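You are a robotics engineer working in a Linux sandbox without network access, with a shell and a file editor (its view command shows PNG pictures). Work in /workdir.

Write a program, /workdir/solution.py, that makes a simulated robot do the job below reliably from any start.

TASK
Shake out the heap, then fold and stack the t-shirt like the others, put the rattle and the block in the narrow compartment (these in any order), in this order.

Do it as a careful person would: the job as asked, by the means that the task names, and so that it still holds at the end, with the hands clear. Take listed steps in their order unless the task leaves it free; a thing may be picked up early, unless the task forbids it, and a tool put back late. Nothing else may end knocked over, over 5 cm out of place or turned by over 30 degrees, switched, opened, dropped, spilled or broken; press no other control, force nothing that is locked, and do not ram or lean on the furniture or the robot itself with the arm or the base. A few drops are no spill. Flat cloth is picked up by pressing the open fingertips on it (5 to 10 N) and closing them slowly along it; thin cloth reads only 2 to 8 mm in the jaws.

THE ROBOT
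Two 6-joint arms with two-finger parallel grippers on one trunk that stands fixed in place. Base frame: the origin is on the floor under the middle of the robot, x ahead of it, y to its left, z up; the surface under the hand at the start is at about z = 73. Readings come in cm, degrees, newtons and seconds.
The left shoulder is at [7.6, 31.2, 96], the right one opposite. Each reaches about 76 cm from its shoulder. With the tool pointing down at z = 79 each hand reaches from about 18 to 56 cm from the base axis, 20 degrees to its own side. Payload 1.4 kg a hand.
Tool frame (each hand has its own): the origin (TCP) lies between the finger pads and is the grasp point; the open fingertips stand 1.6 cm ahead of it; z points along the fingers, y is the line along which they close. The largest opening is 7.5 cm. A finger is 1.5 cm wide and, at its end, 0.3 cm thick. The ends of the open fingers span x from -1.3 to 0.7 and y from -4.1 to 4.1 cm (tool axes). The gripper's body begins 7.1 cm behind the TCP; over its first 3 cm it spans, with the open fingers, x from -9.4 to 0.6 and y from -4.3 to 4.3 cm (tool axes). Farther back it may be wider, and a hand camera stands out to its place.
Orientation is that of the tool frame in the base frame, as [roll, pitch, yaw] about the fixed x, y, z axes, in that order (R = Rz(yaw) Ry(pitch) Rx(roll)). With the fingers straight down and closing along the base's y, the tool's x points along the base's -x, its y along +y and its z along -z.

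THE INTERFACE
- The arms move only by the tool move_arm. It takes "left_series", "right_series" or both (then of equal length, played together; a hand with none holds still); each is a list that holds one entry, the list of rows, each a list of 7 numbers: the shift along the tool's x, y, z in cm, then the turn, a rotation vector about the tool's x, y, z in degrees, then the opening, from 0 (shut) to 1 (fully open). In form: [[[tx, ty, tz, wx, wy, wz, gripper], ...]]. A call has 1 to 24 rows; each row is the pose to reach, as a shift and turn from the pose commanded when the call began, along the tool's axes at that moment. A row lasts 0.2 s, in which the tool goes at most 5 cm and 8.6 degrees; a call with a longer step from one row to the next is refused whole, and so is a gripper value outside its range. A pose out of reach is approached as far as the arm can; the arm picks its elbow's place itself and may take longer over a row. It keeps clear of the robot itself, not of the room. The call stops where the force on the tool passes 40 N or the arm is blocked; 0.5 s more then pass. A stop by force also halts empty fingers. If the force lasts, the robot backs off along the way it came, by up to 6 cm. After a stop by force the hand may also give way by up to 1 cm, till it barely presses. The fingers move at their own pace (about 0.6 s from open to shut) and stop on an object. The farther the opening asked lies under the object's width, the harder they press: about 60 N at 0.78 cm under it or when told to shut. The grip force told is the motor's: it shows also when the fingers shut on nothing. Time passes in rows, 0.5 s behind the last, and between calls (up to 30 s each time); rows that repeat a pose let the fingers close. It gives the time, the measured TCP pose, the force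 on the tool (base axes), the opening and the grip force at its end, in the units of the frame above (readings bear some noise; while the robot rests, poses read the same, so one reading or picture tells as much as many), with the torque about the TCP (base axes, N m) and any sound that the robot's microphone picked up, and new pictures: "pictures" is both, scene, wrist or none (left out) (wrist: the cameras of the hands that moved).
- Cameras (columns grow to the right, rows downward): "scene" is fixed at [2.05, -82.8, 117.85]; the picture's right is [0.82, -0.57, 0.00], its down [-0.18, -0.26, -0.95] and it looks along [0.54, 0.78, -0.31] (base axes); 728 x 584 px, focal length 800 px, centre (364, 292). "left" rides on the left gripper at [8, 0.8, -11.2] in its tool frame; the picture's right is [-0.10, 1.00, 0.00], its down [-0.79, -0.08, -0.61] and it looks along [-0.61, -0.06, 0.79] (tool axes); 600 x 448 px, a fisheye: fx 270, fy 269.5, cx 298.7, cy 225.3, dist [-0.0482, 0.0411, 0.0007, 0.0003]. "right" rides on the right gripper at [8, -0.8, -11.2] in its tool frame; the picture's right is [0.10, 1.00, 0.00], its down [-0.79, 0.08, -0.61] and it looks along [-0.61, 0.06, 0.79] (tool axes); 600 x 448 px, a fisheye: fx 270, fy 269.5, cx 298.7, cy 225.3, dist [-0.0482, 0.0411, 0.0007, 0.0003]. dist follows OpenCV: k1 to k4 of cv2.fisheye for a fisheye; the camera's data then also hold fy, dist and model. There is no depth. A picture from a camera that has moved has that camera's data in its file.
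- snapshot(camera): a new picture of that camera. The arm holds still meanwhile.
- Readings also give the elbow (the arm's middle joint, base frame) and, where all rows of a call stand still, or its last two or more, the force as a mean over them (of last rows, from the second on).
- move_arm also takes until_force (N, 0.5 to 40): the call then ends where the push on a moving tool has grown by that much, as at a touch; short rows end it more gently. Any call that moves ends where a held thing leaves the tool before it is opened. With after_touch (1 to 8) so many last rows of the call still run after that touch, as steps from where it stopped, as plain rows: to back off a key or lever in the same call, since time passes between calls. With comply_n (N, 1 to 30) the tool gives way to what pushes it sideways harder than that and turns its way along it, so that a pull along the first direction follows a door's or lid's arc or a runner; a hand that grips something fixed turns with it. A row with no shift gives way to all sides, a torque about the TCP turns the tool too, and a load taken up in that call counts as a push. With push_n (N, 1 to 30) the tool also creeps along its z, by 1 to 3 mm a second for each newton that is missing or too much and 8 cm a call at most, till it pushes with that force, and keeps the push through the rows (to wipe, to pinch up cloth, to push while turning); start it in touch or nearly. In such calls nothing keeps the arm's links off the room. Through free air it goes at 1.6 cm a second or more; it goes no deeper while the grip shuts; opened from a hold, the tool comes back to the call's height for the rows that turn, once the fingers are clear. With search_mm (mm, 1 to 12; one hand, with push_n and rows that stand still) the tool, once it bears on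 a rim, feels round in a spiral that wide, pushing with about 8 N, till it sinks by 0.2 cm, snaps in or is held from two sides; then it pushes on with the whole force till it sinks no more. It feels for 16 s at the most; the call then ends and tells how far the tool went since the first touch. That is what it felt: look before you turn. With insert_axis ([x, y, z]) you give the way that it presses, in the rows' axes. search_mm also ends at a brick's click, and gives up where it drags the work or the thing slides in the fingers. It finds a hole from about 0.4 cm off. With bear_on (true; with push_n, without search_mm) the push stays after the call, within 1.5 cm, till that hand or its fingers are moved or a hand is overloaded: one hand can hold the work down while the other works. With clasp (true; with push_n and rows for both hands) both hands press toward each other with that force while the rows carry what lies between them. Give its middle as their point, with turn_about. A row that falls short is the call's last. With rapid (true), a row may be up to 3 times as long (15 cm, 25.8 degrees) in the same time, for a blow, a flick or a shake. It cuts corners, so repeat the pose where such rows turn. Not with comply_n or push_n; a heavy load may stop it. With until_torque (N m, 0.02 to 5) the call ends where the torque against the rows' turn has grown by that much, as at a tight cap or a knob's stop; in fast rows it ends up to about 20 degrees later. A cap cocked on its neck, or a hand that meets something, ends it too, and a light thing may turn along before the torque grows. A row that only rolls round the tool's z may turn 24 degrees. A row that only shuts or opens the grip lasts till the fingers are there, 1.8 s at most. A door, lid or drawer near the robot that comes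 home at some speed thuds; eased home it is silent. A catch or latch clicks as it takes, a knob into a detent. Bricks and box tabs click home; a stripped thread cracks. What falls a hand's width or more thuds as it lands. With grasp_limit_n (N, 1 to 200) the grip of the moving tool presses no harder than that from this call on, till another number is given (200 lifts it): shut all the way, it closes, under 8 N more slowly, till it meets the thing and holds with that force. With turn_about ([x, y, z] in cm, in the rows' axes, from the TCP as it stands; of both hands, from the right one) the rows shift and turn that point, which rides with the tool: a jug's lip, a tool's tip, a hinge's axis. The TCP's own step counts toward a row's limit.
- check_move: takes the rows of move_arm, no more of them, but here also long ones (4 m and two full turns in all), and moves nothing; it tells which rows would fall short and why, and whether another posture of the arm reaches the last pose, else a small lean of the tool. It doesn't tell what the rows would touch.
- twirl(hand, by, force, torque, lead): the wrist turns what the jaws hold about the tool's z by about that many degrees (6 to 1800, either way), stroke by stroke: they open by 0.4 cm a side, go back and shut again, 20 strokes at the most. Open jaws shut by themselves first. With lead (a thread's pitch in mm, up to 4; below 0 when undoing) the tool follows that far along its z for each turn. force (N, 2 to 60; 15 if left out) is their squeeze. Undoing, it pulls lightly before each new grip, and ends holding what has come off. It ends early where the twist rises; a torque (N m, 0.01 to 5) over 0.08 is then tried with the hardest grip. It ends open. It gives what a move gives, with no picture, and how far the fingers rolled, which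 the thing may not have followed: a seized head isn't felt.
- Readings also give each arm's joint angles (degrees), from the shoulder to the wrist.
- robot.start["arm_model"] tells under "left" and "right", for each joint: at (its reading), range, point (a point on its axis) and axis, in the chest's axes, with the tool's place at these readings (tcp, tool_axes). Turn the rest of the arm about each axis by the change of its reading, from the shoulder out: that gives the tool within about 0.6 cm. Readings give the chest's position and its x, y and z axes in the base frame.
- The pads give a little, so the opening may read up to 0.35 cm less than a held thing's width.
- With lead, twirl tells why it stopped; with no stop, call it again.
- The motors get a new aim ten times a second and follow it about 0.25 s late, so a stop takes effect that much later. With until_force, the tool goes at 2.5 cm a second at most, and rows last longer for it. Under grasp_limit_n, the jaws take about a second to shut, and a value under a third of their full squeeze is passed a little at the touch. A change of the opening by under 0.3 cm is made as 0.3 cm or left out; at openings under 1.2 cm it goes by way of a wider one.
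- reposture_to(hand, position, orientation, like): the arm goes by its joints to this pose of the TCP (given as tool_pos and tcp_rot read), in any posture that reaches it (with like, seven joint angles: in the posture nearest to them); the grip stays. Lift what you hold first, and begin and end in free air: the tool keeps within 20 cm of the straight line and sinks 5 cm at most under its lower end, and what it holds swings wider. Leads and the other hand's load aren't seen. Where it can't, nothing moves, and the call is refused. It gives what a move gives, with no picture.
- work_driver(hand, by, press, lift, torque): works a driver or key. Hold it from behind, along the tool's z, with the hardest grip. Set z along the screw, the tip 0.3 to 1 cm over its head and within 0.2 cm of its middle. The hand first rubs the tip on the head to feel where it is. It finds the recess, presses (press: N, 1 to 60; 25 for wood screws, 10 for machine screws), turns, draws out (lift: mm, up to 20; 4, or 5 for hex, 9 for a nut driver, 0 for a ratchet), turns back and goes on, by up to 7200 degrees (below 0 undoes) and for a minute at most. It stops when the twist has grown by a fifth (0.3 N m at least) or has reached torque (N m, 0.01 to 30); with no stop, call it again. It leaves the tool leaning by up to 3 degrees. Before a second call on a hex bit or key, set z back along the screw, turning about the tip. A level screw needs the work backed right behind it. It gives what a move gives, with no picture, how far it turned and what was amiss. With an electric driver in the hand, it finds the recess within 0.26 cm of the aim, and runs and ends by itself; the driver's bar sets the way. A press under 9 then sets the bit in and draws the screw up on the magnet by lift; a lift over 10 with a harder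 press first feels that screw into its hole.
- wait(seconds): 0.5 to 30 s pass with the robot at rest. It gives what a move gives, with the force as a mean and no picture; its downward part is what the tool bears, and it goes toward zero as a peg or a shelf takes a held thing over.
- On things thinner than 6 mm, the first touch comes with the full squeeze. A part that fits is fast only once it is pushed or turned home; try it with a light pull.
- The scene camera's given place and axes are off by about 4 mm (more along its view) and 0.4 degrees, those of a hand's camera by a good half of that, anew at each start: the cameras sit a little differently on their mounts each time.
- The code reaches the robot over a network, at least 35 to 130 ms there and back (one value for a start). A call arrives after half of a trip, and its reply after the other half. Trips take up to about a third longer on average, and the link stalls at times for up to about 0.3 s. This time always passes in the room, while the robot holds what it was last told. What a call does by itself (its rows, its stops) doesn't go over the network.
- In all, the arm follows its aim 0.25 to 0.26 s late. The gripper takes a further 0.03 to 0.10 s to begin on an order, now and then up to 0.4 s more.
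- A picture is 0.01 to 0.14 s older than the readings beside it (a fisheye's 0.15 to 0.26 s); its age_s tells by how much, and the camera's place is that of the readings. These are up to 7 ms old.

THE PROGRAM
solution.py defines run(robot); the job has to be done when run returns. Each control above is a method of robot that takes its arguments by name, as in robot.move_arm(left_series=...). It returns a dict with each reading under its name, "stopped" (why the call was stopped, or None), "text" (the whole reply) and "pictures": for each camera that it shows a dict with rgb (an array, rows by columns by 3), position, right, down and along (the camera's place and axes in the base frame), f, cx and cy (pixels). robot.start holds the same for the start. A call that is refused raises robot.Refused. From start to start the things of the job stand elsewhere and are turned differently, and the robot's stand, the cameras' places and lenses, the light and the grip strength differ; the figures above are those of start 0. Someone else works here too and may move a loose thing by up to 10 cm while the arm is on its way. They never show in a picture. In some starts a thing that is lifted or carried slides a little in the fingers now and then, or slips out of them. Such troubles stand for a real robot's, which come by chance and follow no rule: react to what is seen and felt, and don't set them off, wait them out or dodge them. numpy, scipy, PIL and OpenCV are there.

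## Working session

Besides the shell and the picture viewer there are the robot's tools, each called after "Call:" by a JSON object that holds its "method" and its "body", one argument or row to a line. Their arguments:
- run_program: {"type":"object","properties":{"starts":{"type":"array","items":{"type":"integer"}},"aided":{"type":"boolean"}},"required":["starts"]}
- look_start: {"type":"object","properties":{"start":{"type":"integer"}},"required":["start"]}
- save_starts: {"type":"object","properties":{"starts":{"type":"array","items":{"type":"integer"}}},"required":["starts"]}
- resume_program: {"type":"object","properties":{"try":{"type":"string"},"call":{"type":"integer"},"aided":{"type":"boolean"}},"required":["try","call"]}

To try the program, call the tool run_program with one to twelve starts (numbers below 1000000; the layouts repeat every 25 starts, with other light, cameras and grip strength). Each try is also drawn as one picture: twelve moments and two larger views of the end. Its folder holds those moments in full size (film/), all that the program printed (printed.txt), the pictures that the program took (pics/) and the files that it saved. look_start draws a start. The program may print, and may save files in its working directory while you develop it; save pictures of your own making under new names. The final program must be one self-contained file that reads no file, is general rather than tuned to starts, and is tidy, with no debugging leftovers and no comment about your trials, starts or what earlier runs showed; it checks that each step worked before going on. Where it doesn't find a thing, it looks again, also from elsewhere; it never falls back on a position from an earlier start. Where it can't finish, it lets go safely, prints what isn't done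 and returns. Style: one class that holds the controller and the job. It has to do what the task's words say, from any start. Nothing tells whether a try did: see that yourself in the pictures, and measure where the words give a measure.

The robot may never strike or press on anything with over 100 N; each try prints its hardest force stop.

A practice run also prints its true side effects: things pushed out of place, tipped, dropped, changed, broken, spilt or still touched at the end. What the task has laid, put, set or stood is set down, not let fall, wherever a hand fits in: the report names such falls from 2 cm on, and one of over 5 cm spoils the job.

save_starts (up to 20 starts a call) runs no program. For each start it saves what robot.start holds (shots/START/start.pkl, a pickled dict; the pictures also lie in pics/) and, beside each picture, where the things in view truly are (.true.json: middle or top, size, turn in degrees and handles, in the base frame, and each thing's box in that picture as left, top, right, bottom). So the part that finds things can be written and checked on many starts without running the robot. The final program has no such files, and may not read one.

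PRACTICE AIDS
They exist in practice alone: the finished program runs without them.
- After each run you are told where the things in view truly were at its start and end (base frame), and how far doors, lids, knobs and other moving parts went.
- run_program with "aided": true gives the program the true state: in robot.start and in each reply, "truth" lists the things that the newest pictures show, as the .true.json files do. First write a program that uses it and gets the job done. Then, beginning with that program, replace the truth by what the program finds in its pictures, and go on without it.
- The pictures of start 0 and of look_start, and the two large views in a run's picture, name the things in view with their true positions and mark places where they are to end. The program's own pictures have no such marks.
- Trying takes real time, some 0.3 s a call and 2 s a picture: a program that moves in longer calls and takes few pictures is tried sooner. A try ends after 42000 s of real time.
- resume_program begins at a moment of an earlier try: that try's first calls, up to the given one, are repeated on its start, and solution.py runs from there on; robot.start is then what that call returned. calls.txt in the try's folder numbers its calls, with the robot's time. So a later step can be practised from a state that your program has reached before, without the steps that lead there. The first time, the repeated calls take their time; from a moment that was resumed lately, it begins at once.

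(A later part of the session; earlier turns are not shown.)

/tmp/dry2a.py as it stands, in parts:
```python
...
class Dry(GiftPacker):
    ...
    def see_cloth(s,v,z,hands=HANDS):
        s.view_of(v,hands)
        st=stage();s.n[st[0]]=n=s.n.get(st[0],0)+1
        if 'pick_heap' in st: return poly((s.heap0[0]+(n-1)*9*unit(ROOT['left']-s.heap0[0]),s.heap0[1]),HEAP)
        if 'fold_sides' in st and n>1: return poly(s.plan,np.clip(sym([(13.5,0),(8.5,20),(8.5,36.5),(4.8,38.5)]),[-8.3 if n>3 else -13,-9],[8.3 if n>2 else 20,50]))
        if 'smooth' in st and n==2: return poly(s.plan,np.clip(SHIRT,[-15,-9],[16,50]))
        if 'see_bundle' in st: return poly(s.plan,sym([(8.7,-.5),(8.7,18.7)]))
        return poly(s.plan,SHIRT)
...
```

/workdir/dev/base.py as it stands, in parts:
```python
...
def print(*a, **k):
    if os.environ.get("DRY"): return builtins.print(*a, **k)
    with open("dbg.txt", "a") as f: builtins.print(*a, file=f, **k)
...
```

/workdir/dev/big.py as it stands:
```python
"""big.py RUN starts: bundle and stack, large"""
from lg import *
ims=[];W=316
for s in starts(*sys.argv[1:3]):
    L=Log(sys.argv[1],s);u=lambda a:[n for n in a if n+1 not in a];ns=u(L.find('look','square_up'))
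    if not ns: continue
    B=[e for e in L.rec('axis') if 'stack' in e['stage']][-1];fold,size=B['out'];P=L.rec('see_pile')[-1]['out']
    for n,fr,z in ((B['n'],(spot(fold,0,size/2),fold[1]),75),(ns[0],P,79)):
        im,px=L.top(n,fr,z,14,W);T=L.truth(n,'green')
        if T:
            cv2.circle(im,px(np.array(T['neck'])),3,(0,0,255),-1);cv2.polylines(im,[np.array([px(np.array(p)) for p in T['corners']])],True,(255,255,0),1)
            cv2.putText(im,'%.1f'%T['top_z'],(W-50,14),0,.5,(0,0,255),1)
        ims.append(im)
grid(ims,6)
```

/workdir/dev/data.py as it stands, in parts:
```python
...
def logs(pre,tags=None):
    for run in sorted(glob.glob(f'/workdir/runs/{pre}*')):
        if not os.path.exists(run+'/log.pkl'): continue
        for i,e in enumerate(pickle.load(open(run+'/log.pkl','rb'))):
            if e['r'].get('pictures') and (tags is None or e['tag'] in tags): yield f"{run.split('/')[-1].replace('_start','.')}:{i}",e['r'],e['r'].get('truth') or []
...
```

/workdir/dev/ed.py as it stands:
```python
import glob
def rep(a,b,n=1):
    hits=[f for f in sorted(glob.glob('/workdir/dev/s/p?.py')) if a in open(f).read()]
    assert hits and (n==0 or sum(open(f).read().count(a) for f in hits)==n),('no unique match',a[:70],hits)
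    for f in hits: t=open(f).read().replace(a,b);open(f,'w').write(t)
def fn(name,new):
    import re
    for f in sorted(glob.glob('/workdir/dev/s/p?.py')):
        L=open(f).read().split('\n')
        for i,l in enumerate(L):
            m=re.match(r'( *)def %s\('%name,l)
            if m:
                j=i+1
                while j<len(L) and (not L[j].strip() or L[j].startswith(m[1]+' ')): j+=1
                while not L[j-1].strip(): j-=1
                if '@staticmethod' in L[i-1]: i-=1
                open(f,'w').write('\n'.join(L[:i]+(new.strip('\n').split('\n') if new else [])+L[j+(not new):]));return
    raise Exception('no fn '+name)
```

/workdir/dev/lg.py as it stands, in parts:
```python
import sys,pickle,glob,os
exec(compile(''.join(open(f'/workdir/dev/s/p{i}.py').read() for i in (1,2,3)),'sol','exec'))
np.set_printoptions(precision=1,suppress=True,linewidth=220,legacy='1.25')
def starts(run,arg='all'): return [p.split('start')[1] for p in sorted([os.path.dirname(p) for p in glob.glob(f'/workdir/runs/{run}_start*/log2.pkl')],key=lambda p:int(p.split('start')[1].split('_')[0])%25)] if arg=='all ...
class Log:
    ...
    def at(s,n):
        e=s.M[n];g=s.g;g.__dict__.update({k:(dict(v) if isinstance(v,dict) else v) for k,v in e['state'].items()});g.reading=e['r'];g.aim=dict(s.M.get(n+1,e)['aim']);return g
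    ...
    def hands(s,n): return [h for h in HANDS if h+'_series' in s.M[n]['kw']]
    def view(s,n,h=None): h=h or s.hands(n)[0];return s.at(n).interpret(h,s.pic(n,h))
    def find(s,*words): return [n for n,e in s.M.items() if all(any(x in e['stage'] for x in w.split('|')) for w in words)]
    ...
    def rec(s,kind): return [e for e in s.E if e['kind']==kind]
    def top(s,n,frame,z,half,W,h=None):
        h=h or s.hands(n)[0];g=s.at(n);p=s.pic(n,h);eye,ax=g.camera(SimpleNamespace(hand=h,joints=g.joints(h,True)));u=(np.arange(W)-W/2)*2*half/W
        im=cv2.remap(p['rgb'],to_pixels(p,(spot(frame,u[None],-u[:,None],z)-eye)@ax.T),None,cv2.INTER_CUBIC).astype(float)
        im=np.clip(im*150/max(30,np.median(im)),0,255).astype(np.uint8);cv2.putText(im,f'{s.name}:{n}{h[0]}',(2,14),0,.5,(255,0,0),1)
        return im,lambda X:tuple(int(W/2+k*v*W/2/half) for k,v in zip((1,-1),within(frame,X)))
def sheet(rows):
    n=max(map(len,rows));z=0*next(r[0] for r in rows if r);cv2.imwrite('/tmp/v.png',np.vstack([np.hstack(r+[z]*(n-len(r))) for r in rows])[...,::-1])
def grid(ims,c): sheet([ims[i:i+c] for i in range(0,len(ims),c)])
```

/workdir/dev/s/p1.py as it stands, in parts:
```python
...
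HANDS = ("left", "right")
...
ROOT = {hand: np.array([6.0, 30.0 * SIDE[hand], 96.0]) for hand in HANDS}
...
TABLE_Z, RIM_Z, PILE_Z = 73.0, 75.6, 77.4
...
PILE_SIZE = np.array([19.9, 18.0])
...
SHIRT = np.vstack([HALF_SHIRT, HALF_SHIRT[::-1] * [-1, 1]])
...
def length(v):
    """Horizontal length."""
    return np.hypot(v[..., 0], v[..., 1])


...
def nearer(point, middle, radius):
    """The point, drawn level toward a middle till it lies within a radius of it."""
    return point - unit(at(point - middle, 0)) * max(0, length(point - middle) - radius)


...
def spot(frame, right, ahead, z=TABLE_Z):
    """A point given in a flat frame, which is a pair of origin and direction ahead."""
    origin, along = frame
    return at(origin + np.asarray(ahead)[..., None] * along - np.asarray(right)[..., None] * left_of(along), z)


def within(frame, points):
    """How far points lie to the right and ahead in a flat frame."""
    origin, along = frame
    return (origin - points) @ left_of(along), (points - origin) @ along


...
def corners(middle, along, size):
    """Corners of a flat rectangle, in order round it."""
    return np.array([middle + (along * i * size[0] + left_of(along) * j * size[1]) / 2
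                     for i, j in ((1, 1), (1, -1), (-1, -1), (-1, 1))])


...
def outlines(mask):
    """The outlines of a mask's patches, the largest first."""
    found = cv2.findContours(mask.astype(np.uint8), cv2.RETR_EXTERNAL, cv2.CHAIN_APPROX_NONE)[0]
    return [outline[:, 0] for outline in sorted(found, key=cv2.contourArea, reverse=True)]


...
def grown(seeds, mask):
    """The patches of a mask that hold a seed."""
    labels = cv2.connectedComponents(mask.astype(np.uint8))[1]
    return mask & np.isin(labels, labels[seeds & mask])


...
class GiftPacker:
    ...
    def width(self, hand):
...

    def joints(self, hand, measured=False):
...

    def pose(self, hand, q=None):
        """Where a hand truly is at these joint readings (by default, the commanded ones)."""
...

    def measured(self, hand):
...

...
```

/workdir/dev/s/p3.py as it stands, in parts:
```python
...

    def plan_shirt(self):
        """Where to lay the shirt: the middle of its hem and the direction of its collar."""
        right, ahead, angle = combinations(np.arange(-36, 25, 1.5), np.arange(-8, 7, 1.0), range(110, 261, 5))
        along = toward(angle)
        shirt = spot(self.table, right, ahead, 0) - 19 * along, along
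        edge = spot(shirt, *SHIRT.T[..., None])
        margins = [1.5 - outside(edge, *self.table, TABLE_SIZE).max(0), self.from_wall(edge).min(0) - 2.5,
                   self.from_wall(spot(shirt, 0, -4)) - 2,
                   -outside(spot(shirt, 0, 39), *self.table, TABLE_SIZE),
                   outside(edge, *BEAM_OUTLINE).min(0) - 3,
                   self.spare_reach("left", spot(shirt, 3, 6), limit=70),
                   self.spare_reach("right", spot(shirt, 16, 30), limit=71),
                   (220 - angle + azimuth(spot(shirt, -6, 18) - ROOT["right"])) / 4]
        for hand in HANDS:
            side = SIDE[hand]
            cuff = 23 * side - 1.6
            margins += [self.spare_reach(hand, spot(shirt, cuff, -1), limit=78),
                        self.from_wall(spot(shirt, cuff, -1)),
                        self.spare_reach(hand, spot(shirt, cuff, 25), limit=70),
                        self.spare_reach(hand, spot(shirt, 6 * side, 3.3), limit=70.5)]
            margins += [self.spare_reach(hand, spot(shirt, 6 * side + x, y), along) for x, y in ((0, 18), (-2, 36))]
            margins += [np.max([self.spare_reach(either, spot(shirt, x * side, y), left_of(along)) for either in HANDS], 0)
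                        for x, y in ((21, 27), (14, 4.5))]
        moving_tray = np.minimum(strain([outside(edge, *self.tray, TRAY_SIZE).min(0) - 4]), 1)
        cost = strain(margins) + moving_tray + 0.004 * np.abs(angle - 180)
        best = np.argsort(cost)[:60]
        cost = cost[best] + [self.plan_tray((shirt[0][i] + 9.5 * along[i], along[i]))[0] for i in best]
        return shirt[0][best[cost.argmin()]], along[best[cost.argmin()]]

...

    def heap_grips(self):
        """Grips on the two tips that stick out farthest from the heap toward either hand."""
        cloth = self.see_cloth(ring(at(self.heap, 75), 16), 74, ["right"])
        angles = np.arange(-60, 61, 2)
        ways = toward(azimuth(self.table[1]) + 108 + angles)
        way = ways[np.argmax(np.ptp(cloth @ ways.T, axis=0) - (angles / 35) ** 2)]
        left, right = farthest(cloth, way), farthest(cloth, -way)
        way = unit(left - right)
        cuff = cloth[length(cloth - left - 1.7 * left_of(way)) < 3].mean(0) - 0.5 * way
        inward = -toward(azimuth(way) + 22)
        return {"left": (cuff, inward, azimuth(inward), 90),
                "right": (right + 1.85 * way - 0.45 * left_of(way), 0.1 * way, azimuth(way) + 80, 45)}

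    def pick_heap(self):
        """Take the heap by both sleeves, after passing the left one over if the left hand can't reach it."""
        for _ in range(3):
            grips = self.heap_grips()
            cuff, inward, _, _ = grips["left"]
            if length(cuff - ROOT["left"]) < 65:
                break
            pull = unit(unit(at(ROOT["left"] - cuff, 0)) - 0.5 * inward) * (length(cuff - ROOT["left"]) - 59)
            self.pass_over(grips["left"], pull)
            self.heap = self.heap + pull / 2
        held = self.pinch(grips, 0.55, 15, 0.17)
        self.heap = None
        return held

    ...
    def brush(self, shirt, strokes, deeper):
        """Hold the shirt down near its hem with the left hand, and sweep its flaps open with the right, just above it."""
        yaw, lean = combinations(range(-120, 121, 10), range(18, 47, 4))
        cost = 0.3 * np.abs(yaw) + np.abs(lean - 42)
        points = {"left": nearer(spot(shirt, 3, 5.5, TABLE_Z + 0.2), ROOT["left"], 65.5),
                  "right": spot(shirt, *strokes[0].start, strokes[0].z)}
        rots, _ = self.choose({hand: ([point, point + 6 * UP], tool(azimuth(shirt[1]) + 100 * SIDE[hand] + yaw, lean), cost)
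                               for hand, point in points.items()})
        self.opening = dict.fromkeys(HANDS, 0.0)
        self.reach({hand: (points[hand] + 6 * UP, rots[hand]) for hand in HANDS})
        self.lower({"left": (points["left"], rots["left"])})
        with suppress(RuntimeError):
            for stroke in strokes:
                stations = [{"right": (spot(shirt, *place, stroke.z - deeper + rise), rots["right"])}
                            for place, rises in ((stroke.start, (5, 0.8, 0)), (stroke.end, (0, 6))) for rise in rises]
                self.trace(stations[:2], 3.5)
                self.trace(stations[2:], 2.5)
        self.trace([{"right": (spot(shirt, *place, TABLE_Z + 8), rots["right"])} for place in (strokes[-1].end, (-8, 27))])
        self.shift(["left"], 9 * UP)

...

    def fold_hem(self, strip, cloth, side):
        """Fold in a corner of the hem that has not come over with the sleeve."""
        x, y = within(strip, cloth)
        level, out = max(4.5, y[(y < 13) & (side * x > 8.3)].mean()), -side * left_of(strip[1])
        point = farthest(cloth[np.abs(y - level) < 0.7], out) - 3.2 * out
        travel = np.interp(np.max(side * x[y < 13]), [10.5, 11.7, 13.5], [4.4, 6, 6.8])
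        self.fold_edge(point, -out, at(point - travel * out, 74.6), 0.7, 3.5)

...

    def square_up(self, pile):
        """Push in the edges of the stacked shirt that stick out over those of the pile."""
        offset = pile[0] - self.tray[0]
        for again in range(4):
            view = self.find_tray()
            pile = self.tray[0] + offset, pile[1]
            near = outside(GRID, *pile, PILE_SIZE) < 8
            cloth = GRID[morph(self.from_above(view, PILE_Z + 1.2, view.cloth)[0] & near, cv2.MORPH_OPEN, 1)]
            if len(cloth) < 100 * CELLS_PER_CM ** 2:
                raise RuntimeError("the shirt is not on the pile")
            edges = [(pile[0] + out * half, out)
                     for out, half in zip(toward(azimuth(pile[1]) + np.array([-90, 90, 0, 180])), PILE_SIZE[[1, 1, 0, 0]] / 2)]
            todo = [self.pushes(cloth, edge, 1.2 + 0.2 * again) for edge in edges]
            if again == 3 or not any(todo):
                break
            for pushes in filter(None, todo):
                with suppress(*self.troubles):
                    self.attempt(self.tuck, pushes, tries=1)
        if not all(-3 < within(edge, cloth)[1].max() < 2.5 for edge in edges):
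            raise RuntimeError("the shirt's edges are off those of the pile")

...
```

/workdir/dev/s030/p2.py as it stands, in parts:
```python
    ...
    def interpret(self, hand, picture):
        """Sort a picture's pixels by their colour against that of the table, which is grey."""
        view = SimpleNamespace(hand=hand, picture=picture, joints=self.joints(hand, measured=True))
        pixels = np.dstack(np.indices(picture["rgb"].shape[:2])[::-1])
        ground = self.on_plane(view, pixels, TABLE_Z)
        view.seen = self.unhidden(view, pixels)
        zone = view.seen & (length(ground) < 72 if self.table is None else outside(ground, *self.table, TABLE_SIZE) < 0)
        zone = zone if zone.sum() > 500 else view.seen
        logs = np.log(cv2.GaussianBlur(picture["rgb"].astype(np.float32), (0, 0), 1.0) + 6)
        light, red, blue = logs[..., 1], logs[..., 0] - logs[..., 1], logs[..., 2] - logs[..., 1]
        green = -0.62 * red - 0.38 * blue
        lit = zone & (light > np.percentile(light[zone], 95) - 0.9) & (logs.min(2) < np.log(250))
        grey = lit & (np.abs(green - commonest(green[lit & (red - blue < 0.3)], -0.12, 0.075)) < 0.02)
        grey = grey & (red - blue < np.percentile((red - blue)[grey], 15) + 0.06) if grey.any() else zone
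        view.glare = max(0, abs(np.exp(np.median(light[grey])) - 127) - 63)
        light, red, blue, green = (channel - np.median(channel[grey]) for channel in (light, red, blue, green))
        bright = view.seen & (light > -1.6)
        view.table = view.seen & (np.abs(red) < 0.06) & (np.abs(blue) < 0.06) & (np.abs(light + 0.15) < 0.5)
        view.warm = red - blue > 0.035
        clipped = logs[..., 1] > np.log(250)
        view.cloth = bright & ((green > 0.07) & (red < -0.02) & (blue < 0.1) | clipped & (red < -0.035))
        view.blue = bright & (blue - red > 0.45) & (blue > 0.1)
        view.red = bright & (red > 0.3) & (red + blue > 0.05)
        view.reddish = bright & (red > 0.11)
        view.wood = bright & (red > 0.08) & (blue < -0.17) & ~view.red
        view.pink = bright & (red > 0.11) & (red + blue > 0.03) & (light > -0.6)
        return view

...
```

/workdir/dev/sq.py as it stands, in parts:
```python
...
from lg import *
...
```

View /tmp/v.png

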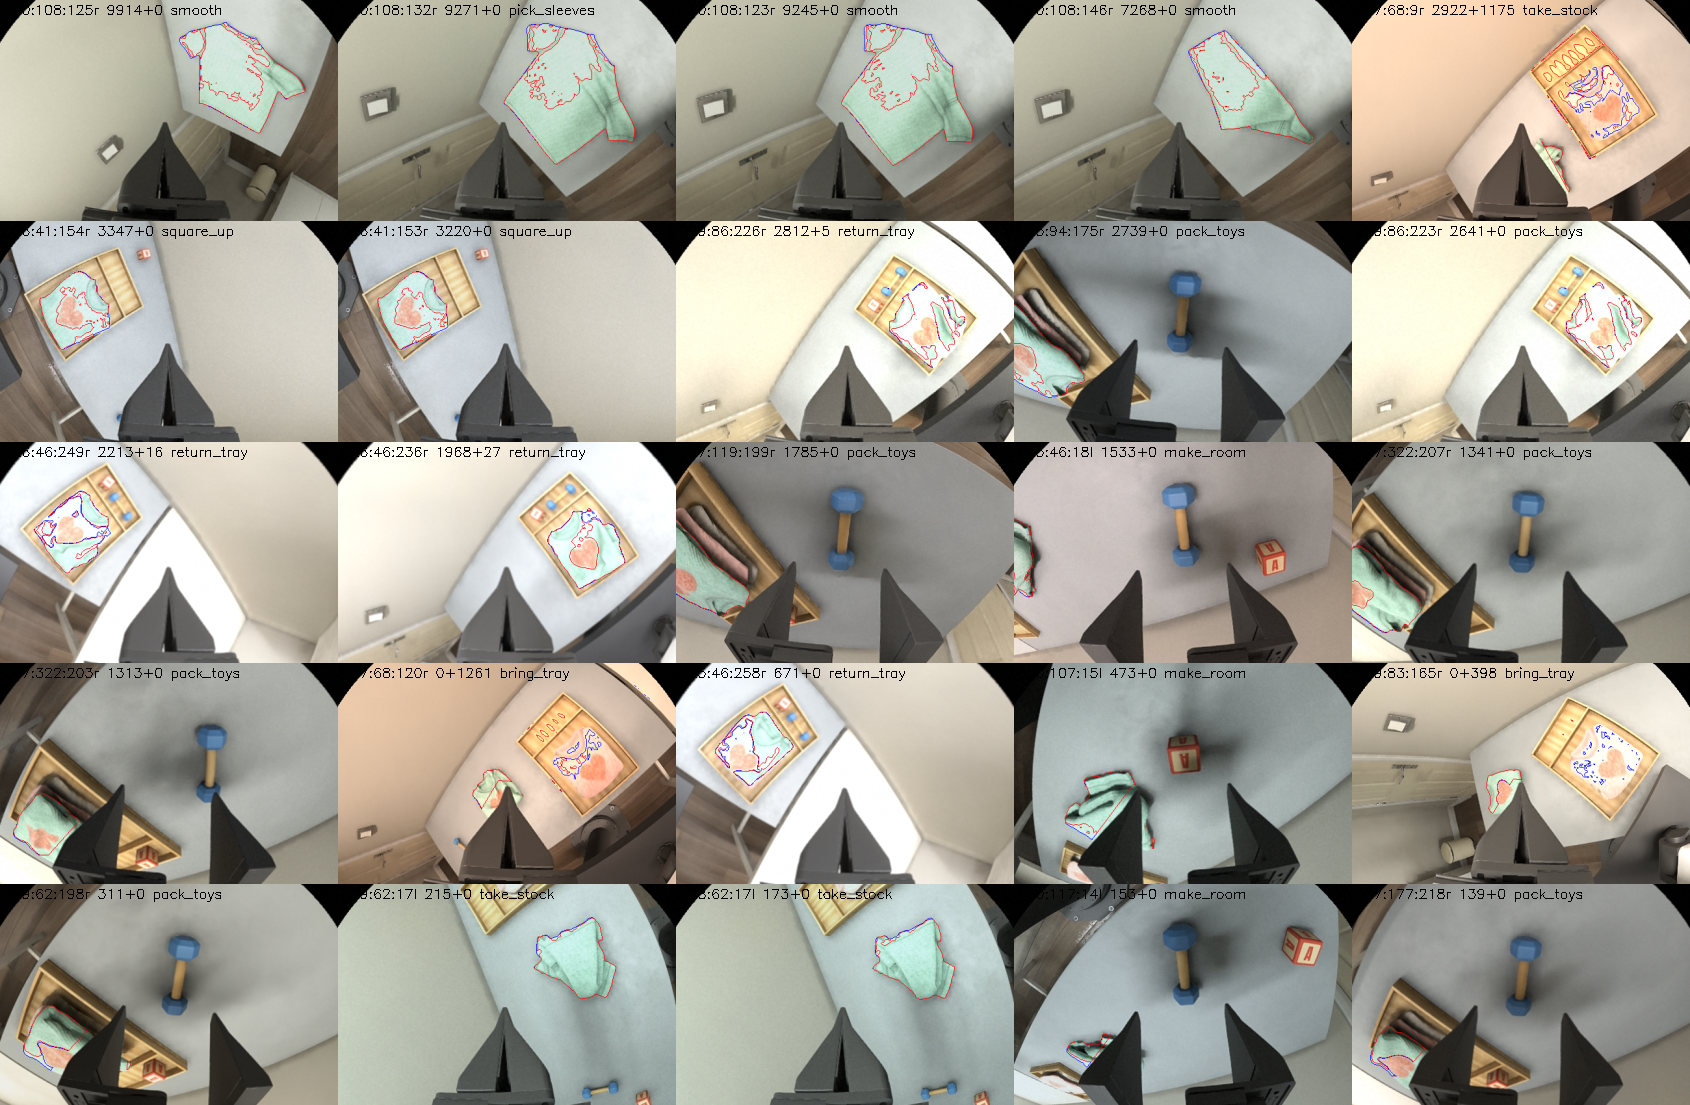

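```bash
cd /workdir/dev; cat > /tmp/e.py <<'E'
import sys; sys.path.insert(0,'/workdir/dev')
from ed import *
rep('''        clipped = logs[..., 1] > np.log(250)
        view.cloth = bright & ((green > 0.07) & (red < -0.02) & (blue < 0.1) | clipped & (red < -0.035))
''','''        clipped, cool = logs > np.log(250), (red < -0.02) & (blue < 0.1)
        sure = cool & (green > 0.07) | clipped[..., 1] & (red < -0.035)
        paled = green > np.interp(light - np.percentile(light[zone], 99), [-0.16, -0.04], [0.07, 0.015])
        view.cloth = grown(sure, bright & (sure | cool & paled & ~clipped[..., 0]))
''')
rep('''        points = {"left": nearer(spot(shirt, 3, 5.5, TABLE_Z + 0.2), ROOT["left"], 65.5),
                  "right": spot(shirt, *strokes[0].start, strokes[0].z)}
''','''        hold = spot(shirt, 3, 5.5, TABLE_Z + 0.2)
        points = {"left": nearer(hold, ROOT["left"], 66.5), "right": spot(shirt, *strokes[0].start, strokes[0].z)}
        if length(points["left"] - hold) > 4.5:
            raise RuntimeError("the shirt lies out of the left hand's reach")
''')
E
python /tmp/e.py; cat > t37.py <<'E'
"""t37.py run:start ...: heap looks with pinches, and the first lay"""
from lg import *
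rows=[];W=330
for a in sys.argv[1:]:
    r,s=a.split(':');L=Log(r,s);sh=L.rec('plan_shirt')[0]['out'];row=[];ws=[]
    for n,e in L.M.items():
        st=e['stage']
        if 'pick_heap' in st and st[-1]=='look' and L.M[n+1]['stage'][-1]!='look':
            G=[x for x in L.rec('heap_grips') if x['n']>=n][0]['out'];g=L.at(n)
            im,px=L.top(n,(at((G['left'][0]+G['right'][0])/2,0),g.table[1]),74,19,W);row.append(im)
            for h in HANDS: cv2.circle(im,px(G[h][0]),3,(0,0,0),-1)
        if 'pick_heap' in st and st[-2:]==['pinch','jaws']:
            for h,c in zip(HANDS,((0,0,255),(255,0,0))):
                if h in L.hands(n):
                    g=L.at(n);t,R=g.pose(h,g.joints(h,True));cv2.line(im,px(t-2*R[:,1]),px(t+2*R[:,1]),c,1);ws.append(f'{h[0]}{g.width(h)}')
    n=L.find('look','smooth')[0];im,px=L.top(n,(spot(sh,0,15),sh[1]),73.5,27,W);cv2.line(im,px(spot(sh,0,-3)),px(spot(sh,0,30)),(0,0,0),1);cv2.putText(im,' '.join(ws),(3,W-6),0,.5,(0,0,0),1)
    rows.append(row[-2:]+[0*im]*(2-len(row))+[im])
sheet([sum(rows[i:i+2],[]) for i in range(0,len(rows),2)]) if len(rows)>3 else sheet(rows)
E
python t37.py 030:108 029:83 030:117 030:104 030:115 024:58
```

```text
(no output)
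```

View /tmp/v.png

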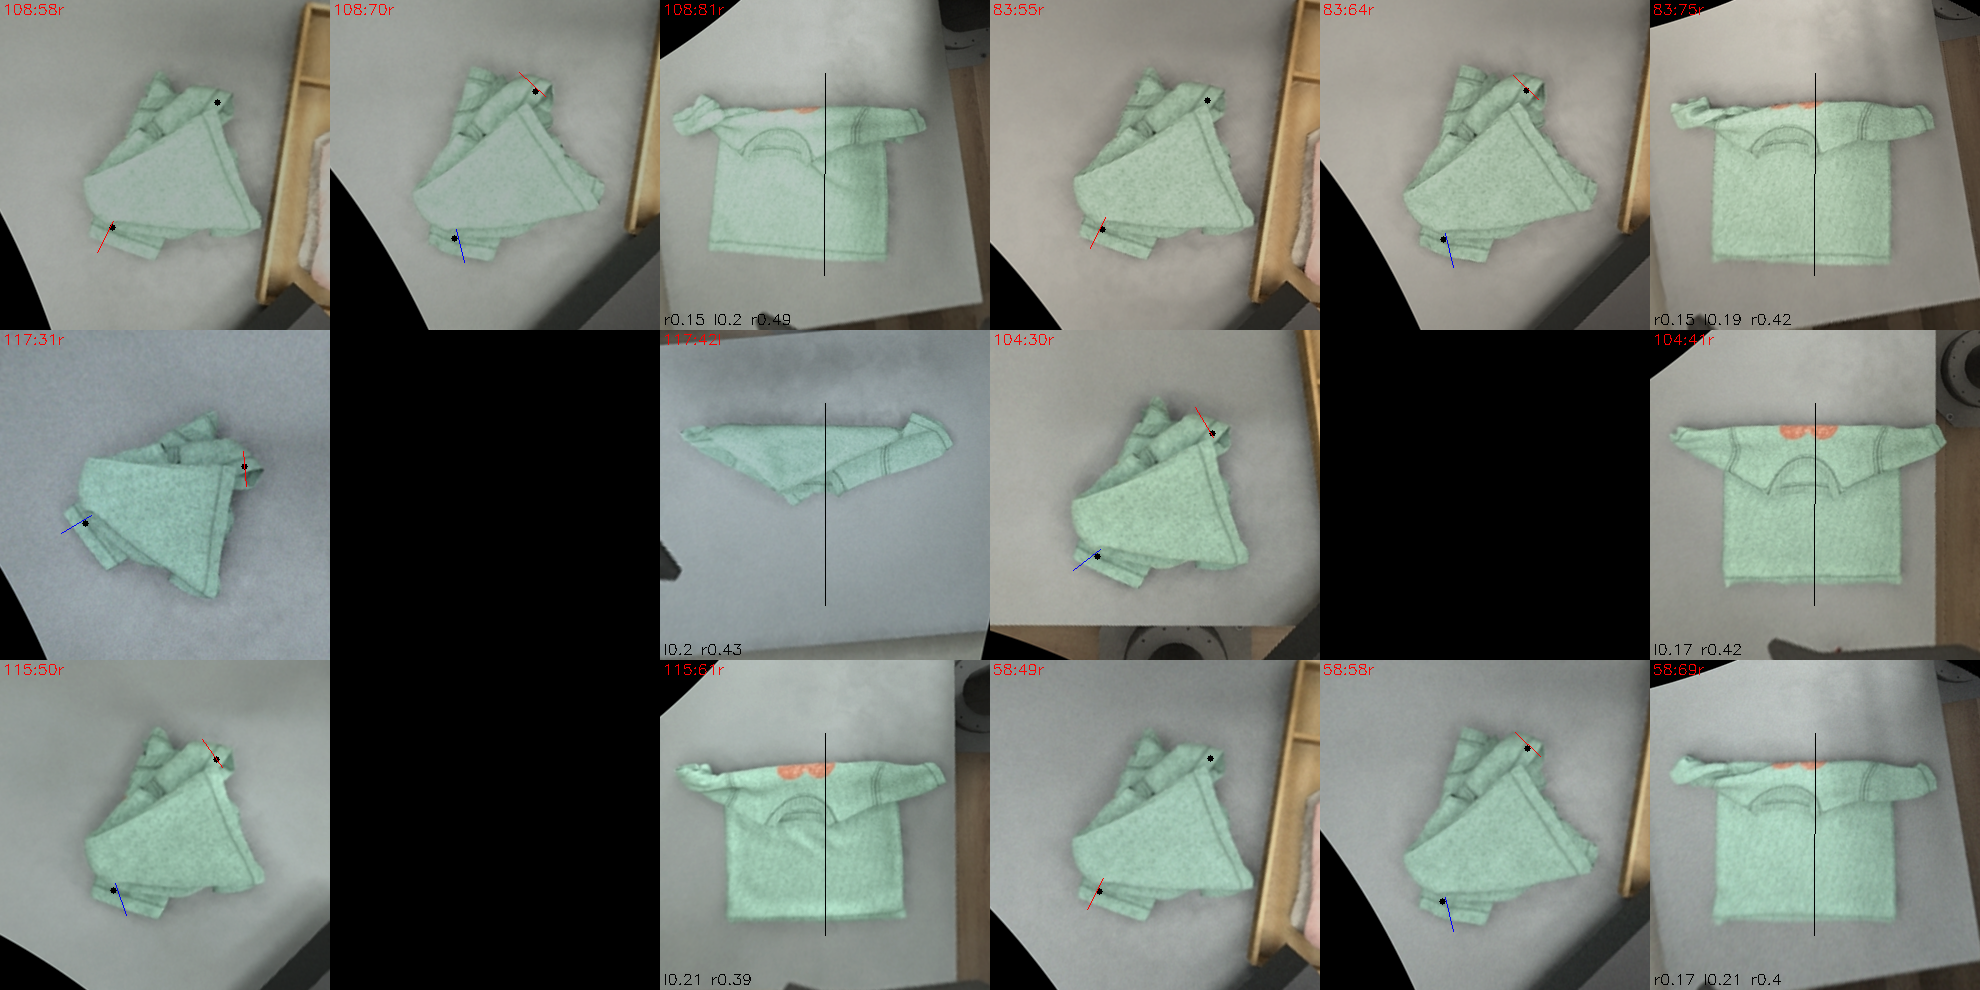

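```bash
cd /workdir/dev; python - <<'E'
from lg import *
ims=[]
for a in '027:68:9 027:68:120 029:83:165 030:108:125 030:108:105 030:108:112 026:41:154 029:86:226 026:46:249 029:62:17'.split():
    r,s,n=a.split(':');L=Log(r,s);v=L.view(int(n),'right' if 'right' in L.hands(int(n)) else 'left');o=v.picture['rgb'].copy();cv2.drawContours(o,outlines(v.cloth),-1,(0,0,255),1);ims.append(cv2.resize(o[:340,40:560],(338,221),interpolation=cv2.INTER_AREA))
grid(ims,5)
E
cp /tmp/v.png /tmp/v2.png; python sq.py 030 all; python big.py 030 all
```

```text
100 L-0.5 R+1.4 F-0.4 C-0.3 | L-0.4 R+1.3 F-0.3 C-0.4 | L-0.4 R+1.3 F-0.6 C-0.2
103 L-0.2 R+1.4 F-1.2 C+2.0 | L-0.1 R+1.2 F-0.9 C+1.5 | L-0.2 R+1.2 F-0.7 C+0.5 | L-0.3 R+1.2 F-0.8 C+0.2
104 L+2.1 R-0.0 F-0.4 C+0.2 | L+1.3 R+0.1 F-0.4 C+0.2 | L+1.3 R+0.1 F-0.3 C+0.4
105 L+0.9 R+0.3 F-0.9 C+1.7 | L+1.0 R+0.3 F-0.7 C+1.0 | L+0.9 R+0.6 F-0.8 C+0.8
107 L+0.7 R+0.0 F-0.1 C-0.1 | L+0.7 R+0.1 F+0.1 C+0.0
111 L+1.6 R+0.4 F-0.3 C+0.4 | L+1.2 R+0.4 F-0.3 C+0.5 | L+1.2 R+0.4 F-0.3 C+0.5
112 L+0.2 R+1.2 F-0.2 C+0.9 | L+0.1 R+1.1 F-0.5 C+0.7
114 L+1.3 R+0.6 F-0.1 C+0.7 | L+0.4 R+1.3 F+0.6 C+0.8 | L+0.3 R+1.3 F+0.6 C+0.8
115 L+0.0 R+1.7 F-0.2 C+1.2 | L+1.1 R+0.5 F+0.3 C+0.6 | L+1.1 R+0.9 F+0.4 C+0.5
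117 L-0.8 R+1.8 F-0.2 C+0.7 | L-0.8 R+1.8 F-0.2 C+0.7 | L-0.7 R+1.8 F-0.2 C+0.7 | L-0.7 R+1.7 F-0.1 C+0.7 | L-0.5 R+1.4 F-0.2 C+0.9
118 L+0.6 R+1.0 F+0.1 C-0.2 | L+0.7 R+0.9 F-0.2 C+0.2
```

View /tmp/v2.png

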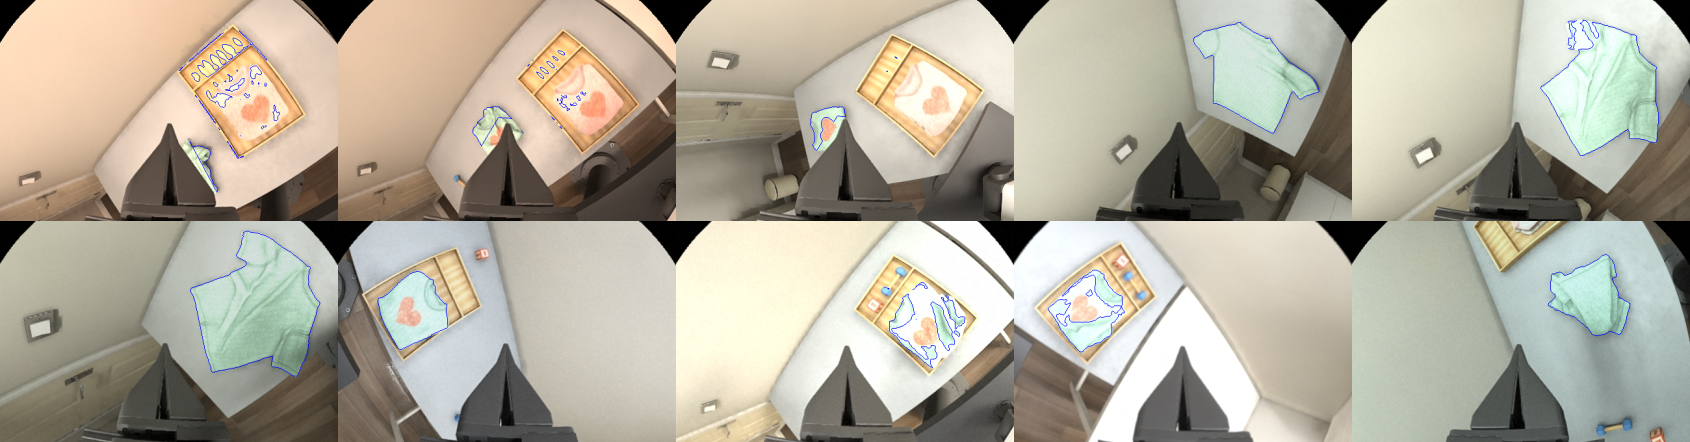

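View /tmp/v.png

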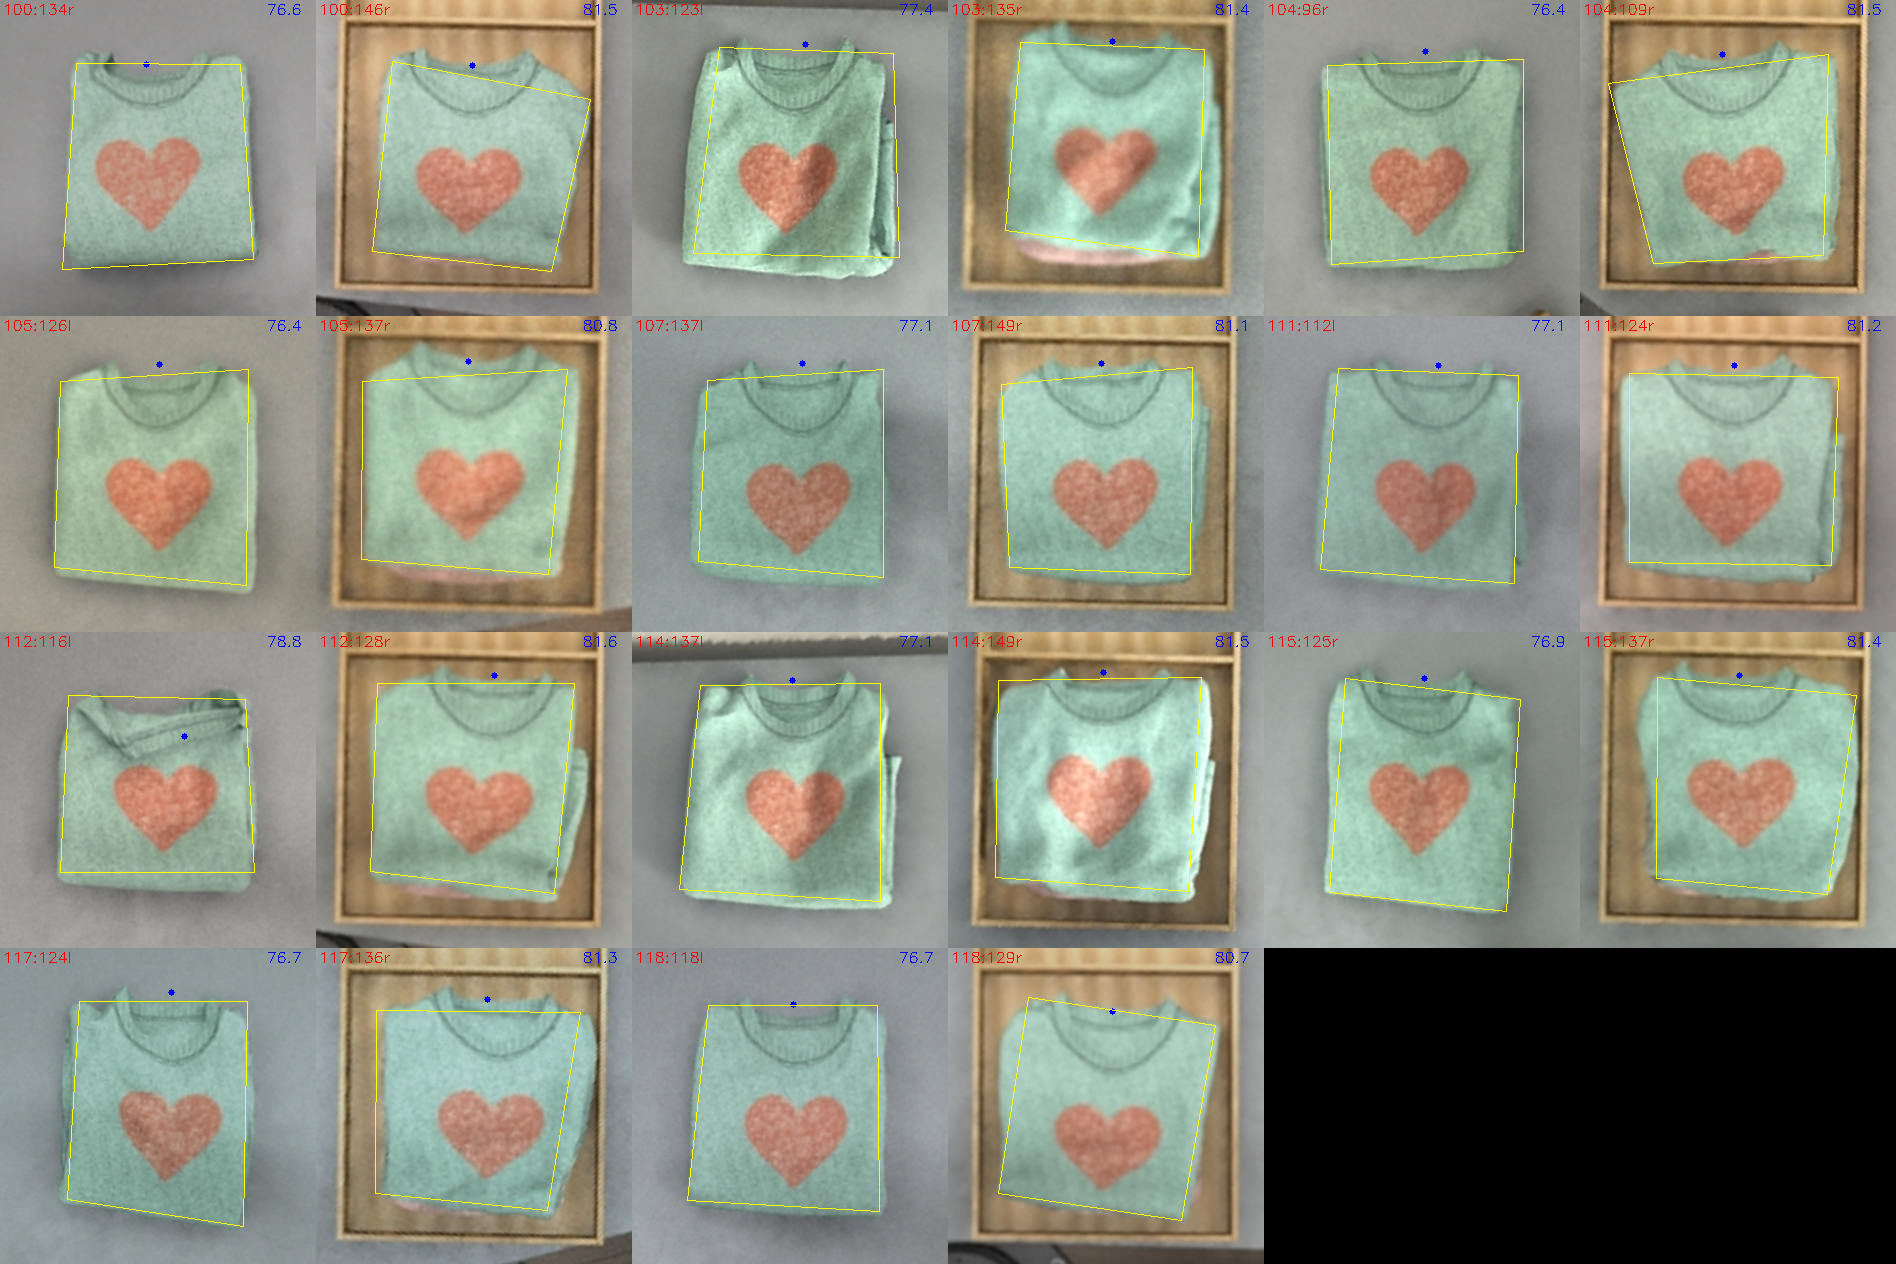

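```bash
cd /workdir/dev; python - <<'E'
from lg import *
for s in ('117','100'):
  L=Log('030',s);pile=L.rec('stack')[-1]['args'][1];ims=[]
  for n in L.find('square_up'):
    e=L.M[n];g=L.at(n);h=L.hands(n)
    print(s,n,e['stage'][1:],h,[np.r_[within(pile,g.measured(k)),g.measured(k)[2]] for k in h], len(e['kw'][h[0]+'_series'][0]))
E
python - <<'E'
from lg import *
L=Log('030','117');pile=L.rec('stack')[-1]['args'][1];ims=[]
for n in L.find('square_up','look'):
    im,px=L.top(n,pile,78.6,15,400);cv2.polylines(im,[np.array([px(c) for c in corners(*pile,PILE_SIZE)])],True,(255,255,0));ims.append(im)
grid(ims,4)
E
```

```text
117 135 ['find_tray', 'view_of', 'reach', 'travel'] ['left', 'right'] [array([-56.6, -31.7, 103.2]), array([ -4.8,  -1.2, 118.4])] 17
117 136 ['find_tray', 'view_of', 'look'] ['right'] [array([ -5. ,  -1.3, 118.5])] 1
117 137 ['tuck', 'reach', 'travel'] ['right'] [array([12.7,  7.1, 84.1])] 18
117 138 ['tuck'] ['right'] [array([12.4, -2.2, 79.1])] 24
117 139 ['tuck'] ['right'] [array([11.6, -2.4, 83.7])] 9
117 140 ['find_tray', 'view_of', 'reach', 'travel'] ['right'] [array([ -4.7,  -1.3, 118.3])] 18
117 141 ['find_tray', 'view_of', 'look'] ['right'] [array([ -4.7,  -1.2, 118.3])] 1
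117 142 ['tuck', 'reach', 'travel'] ['right'] [array([12.7,  6.9, 84. ])] 18
117 143 ['tuck'] ['right'] [array([12.1, -2.5, 79.1])] 24
117 144 ['tuck'] ['right'] [array([11.4, -2.5, 83.7])] 9
117 145 ['find_tray', 'view_of', 'reach', 'travel'] ['right'] [array([ -5. ,  -1.2, 118. ])] 18
117 146 ['find_tray', 'view_of', 'look'] ['right'] [array([ -5. ,  -1.2, 118. ])] 1
117 147 ['tuck', 'reach', 'travel'] ['right'] [array([13. ,  7. , 84.1])] 18
117 148 ['tuck'] ['right'] [array([12.3, -2.3, 79.2])] 24
117 149 ['tuck'] ['right'] [array([11.7, -2.3, 83.8])] 9
117 150 ['find_tray', 'view_of', 'reach', 'travel'] ['right'] [array([ -4.7,  -1.1, 118.3])] 18
117 151 ['find_tray', 'view_of', 'look'] ['right'] [array([ -4.7,  -1.1, 118.4])] 1
100 145 ['find_tray', 'view_of', 'reach', 'travel'] ['left', 'right'] [array([-68.9,  -6.6, 102.9]), array([ -6.8,   1.4, 118.2])] 17
100 146 ['find_tray', 'view_of', 'look'] ['right'] [array([ -6.8,   1.4, 118.2])] 1
100 147 ['tuck', 'reach', 'travel'] ['right'] [array([12.1,  7. , 84. ])] 17
100 148 ['tuck'] ['right'] [array([11.5,  2.2, 83.7])] 23
100 149 ['find_tray', 'view_of', 'reach', 'travel'] ['right'] [array([ -6.9,   1.4, 118.3])] 17
100 150 ['find_tray', 'view_of', 'look'] ['right'] [array([ -6.8,   1.4, 118.3])] 1
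```

View /tmp/v.png

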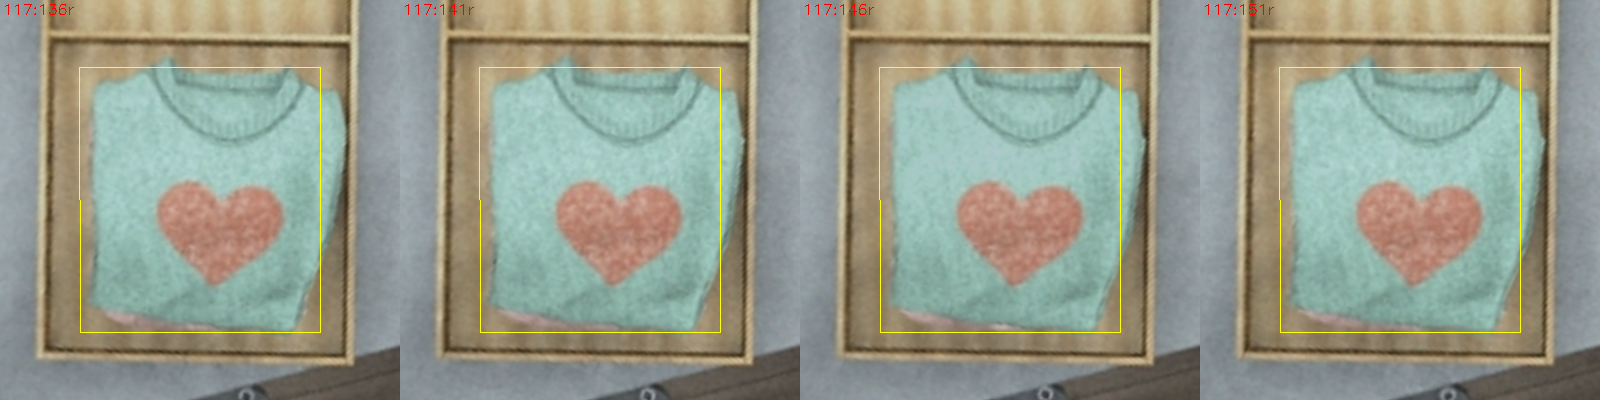

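```bash
cd /workdir/dev; cat > t38.py <<'E'
"""edge profiles of the strip (top frame, about the neck line) and of the bundle"""
from lg import *
A={};ims=[]
for run in sys.argv[1].split(','):
  for s in starts(run):
    L=Log(run,s);B=[e for e in L.rec('axis') if 'stack' in e['stage']]
    if not B: continue
    e=[e for e in L.rec('axis') if 'fold' in e['stage']][-1];top,size=e['out']
    def cloth(n,z): v=L.view(n);g=L.at(n);g.view_of=lambda *a:v;return g.see_cloth(spot(top,*SHIRT.T),z)
    x,y=within(top,cloth(e['n'],73.8))
    P=np.array([np.percentile(x[np.abs(y-l)<.6],[0,100]) for l in [*range(4,22,3),*(size-np.array([13,10,7,4,1.5]))]])
    H=[p for p in L.rec('pinch') if 'fold_hem' in p['stage']];sides=tuple(sorted(int(np.sign(within(top,list(p['out'].values())[0][0])[0])) for p in H))
    A.setdefault(sides,[]).append(P)
    if sides==(1,):
        im,px=L.top(e['n'],(spot(top,0,size/2),top[1]),73.8,21,300);im=im[:,65:235].copy()
        for k in (-8,8): cv2.line(im,(px(spot(top,k,0))[0]-65,0),(px(spot(top,k,0))[0]-65,300),(0,0,255),1)
        cv2.putText(im,s,(70,14),0,.5,(255,0,0),1);ims.append(im)
for k,v in A.items(): print(k,len(v));print(np.mean(v,0).T);print(np.std(v,0).T)
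grid(ims,10)
E
python t38.py 028,029,030
```

```text
(-1,) 2
[[-7.8 -8.  -8.2 -8.3 -8.3 -8.7 -8.8 -8.8 -8.5 -8.3 -8.1]
 [ 7.7  7.8  7.8  7.7  7.7  7.7  8.1  8.1  8.3  8.3  8.3]]
[[0.1 0.1 0.1 0.  0.  0.3 0.4 0.4 0.4 0.5 0.5]
 [0.1 0.2 0.1 0.  0.  0.1 0.2 0.5 0.6 0.6 0.6]]
(1,) 21
[[-8.3 -8.4 -8.2 -7.9 -7.7 -7.6 -7.4 -7.3 -7.1 -7.1 -6.8]
 [ 7.7  8.1  8.2  8.2  8.4  8.4  8.7  8.6  8.7  8.3  1.9]]
[[0.4 0.4 0.4 0.3 0.3 0.3 0.3 0.3 0.4 0.6 0.6]
 [0.5 0.5 0.4 0.4 0.3 0.3 0.7 0.7 0.6 0.6 3.1]]
() 5
[[-8.5 -8.7 -8.6 -8.5 -8.4 -8.4 -8.7 -8.8 -8.8 -8.8 -8.8]
 [ 8.3  8.4  8.3  8.2  8.3  8.2  8.8  9.1  9.4  9.7  8.2]]
[[0.2 0.3 0.3 0.2 0.2 0.3 0.3 0.3 0.3 0.3 0.3]
 [0.1 0.2 0.2 0.2 0.3 0.5 0.1 0.2 0.2 0.3 2.7]]
(-1, 1) 5
[[-8.5 -8.4 -8.3 -8.1 -8.  -8.  -7.8 -7.6 -7.2 -6.8 -6.2]
 [ 7.6  8.   8.2  8.1  8.2  8.1  7.9  7.8  7.4  7.2  6.6]]
[[0.4 0.2 0.1 0.2 0.2 0.3 0.5 0.6 0.6 0.6 0.8]
 [0.3 0.4 0.5 0.5 0.4 0.5 0.7 0.8 0.7 0.5 0.5]]
```

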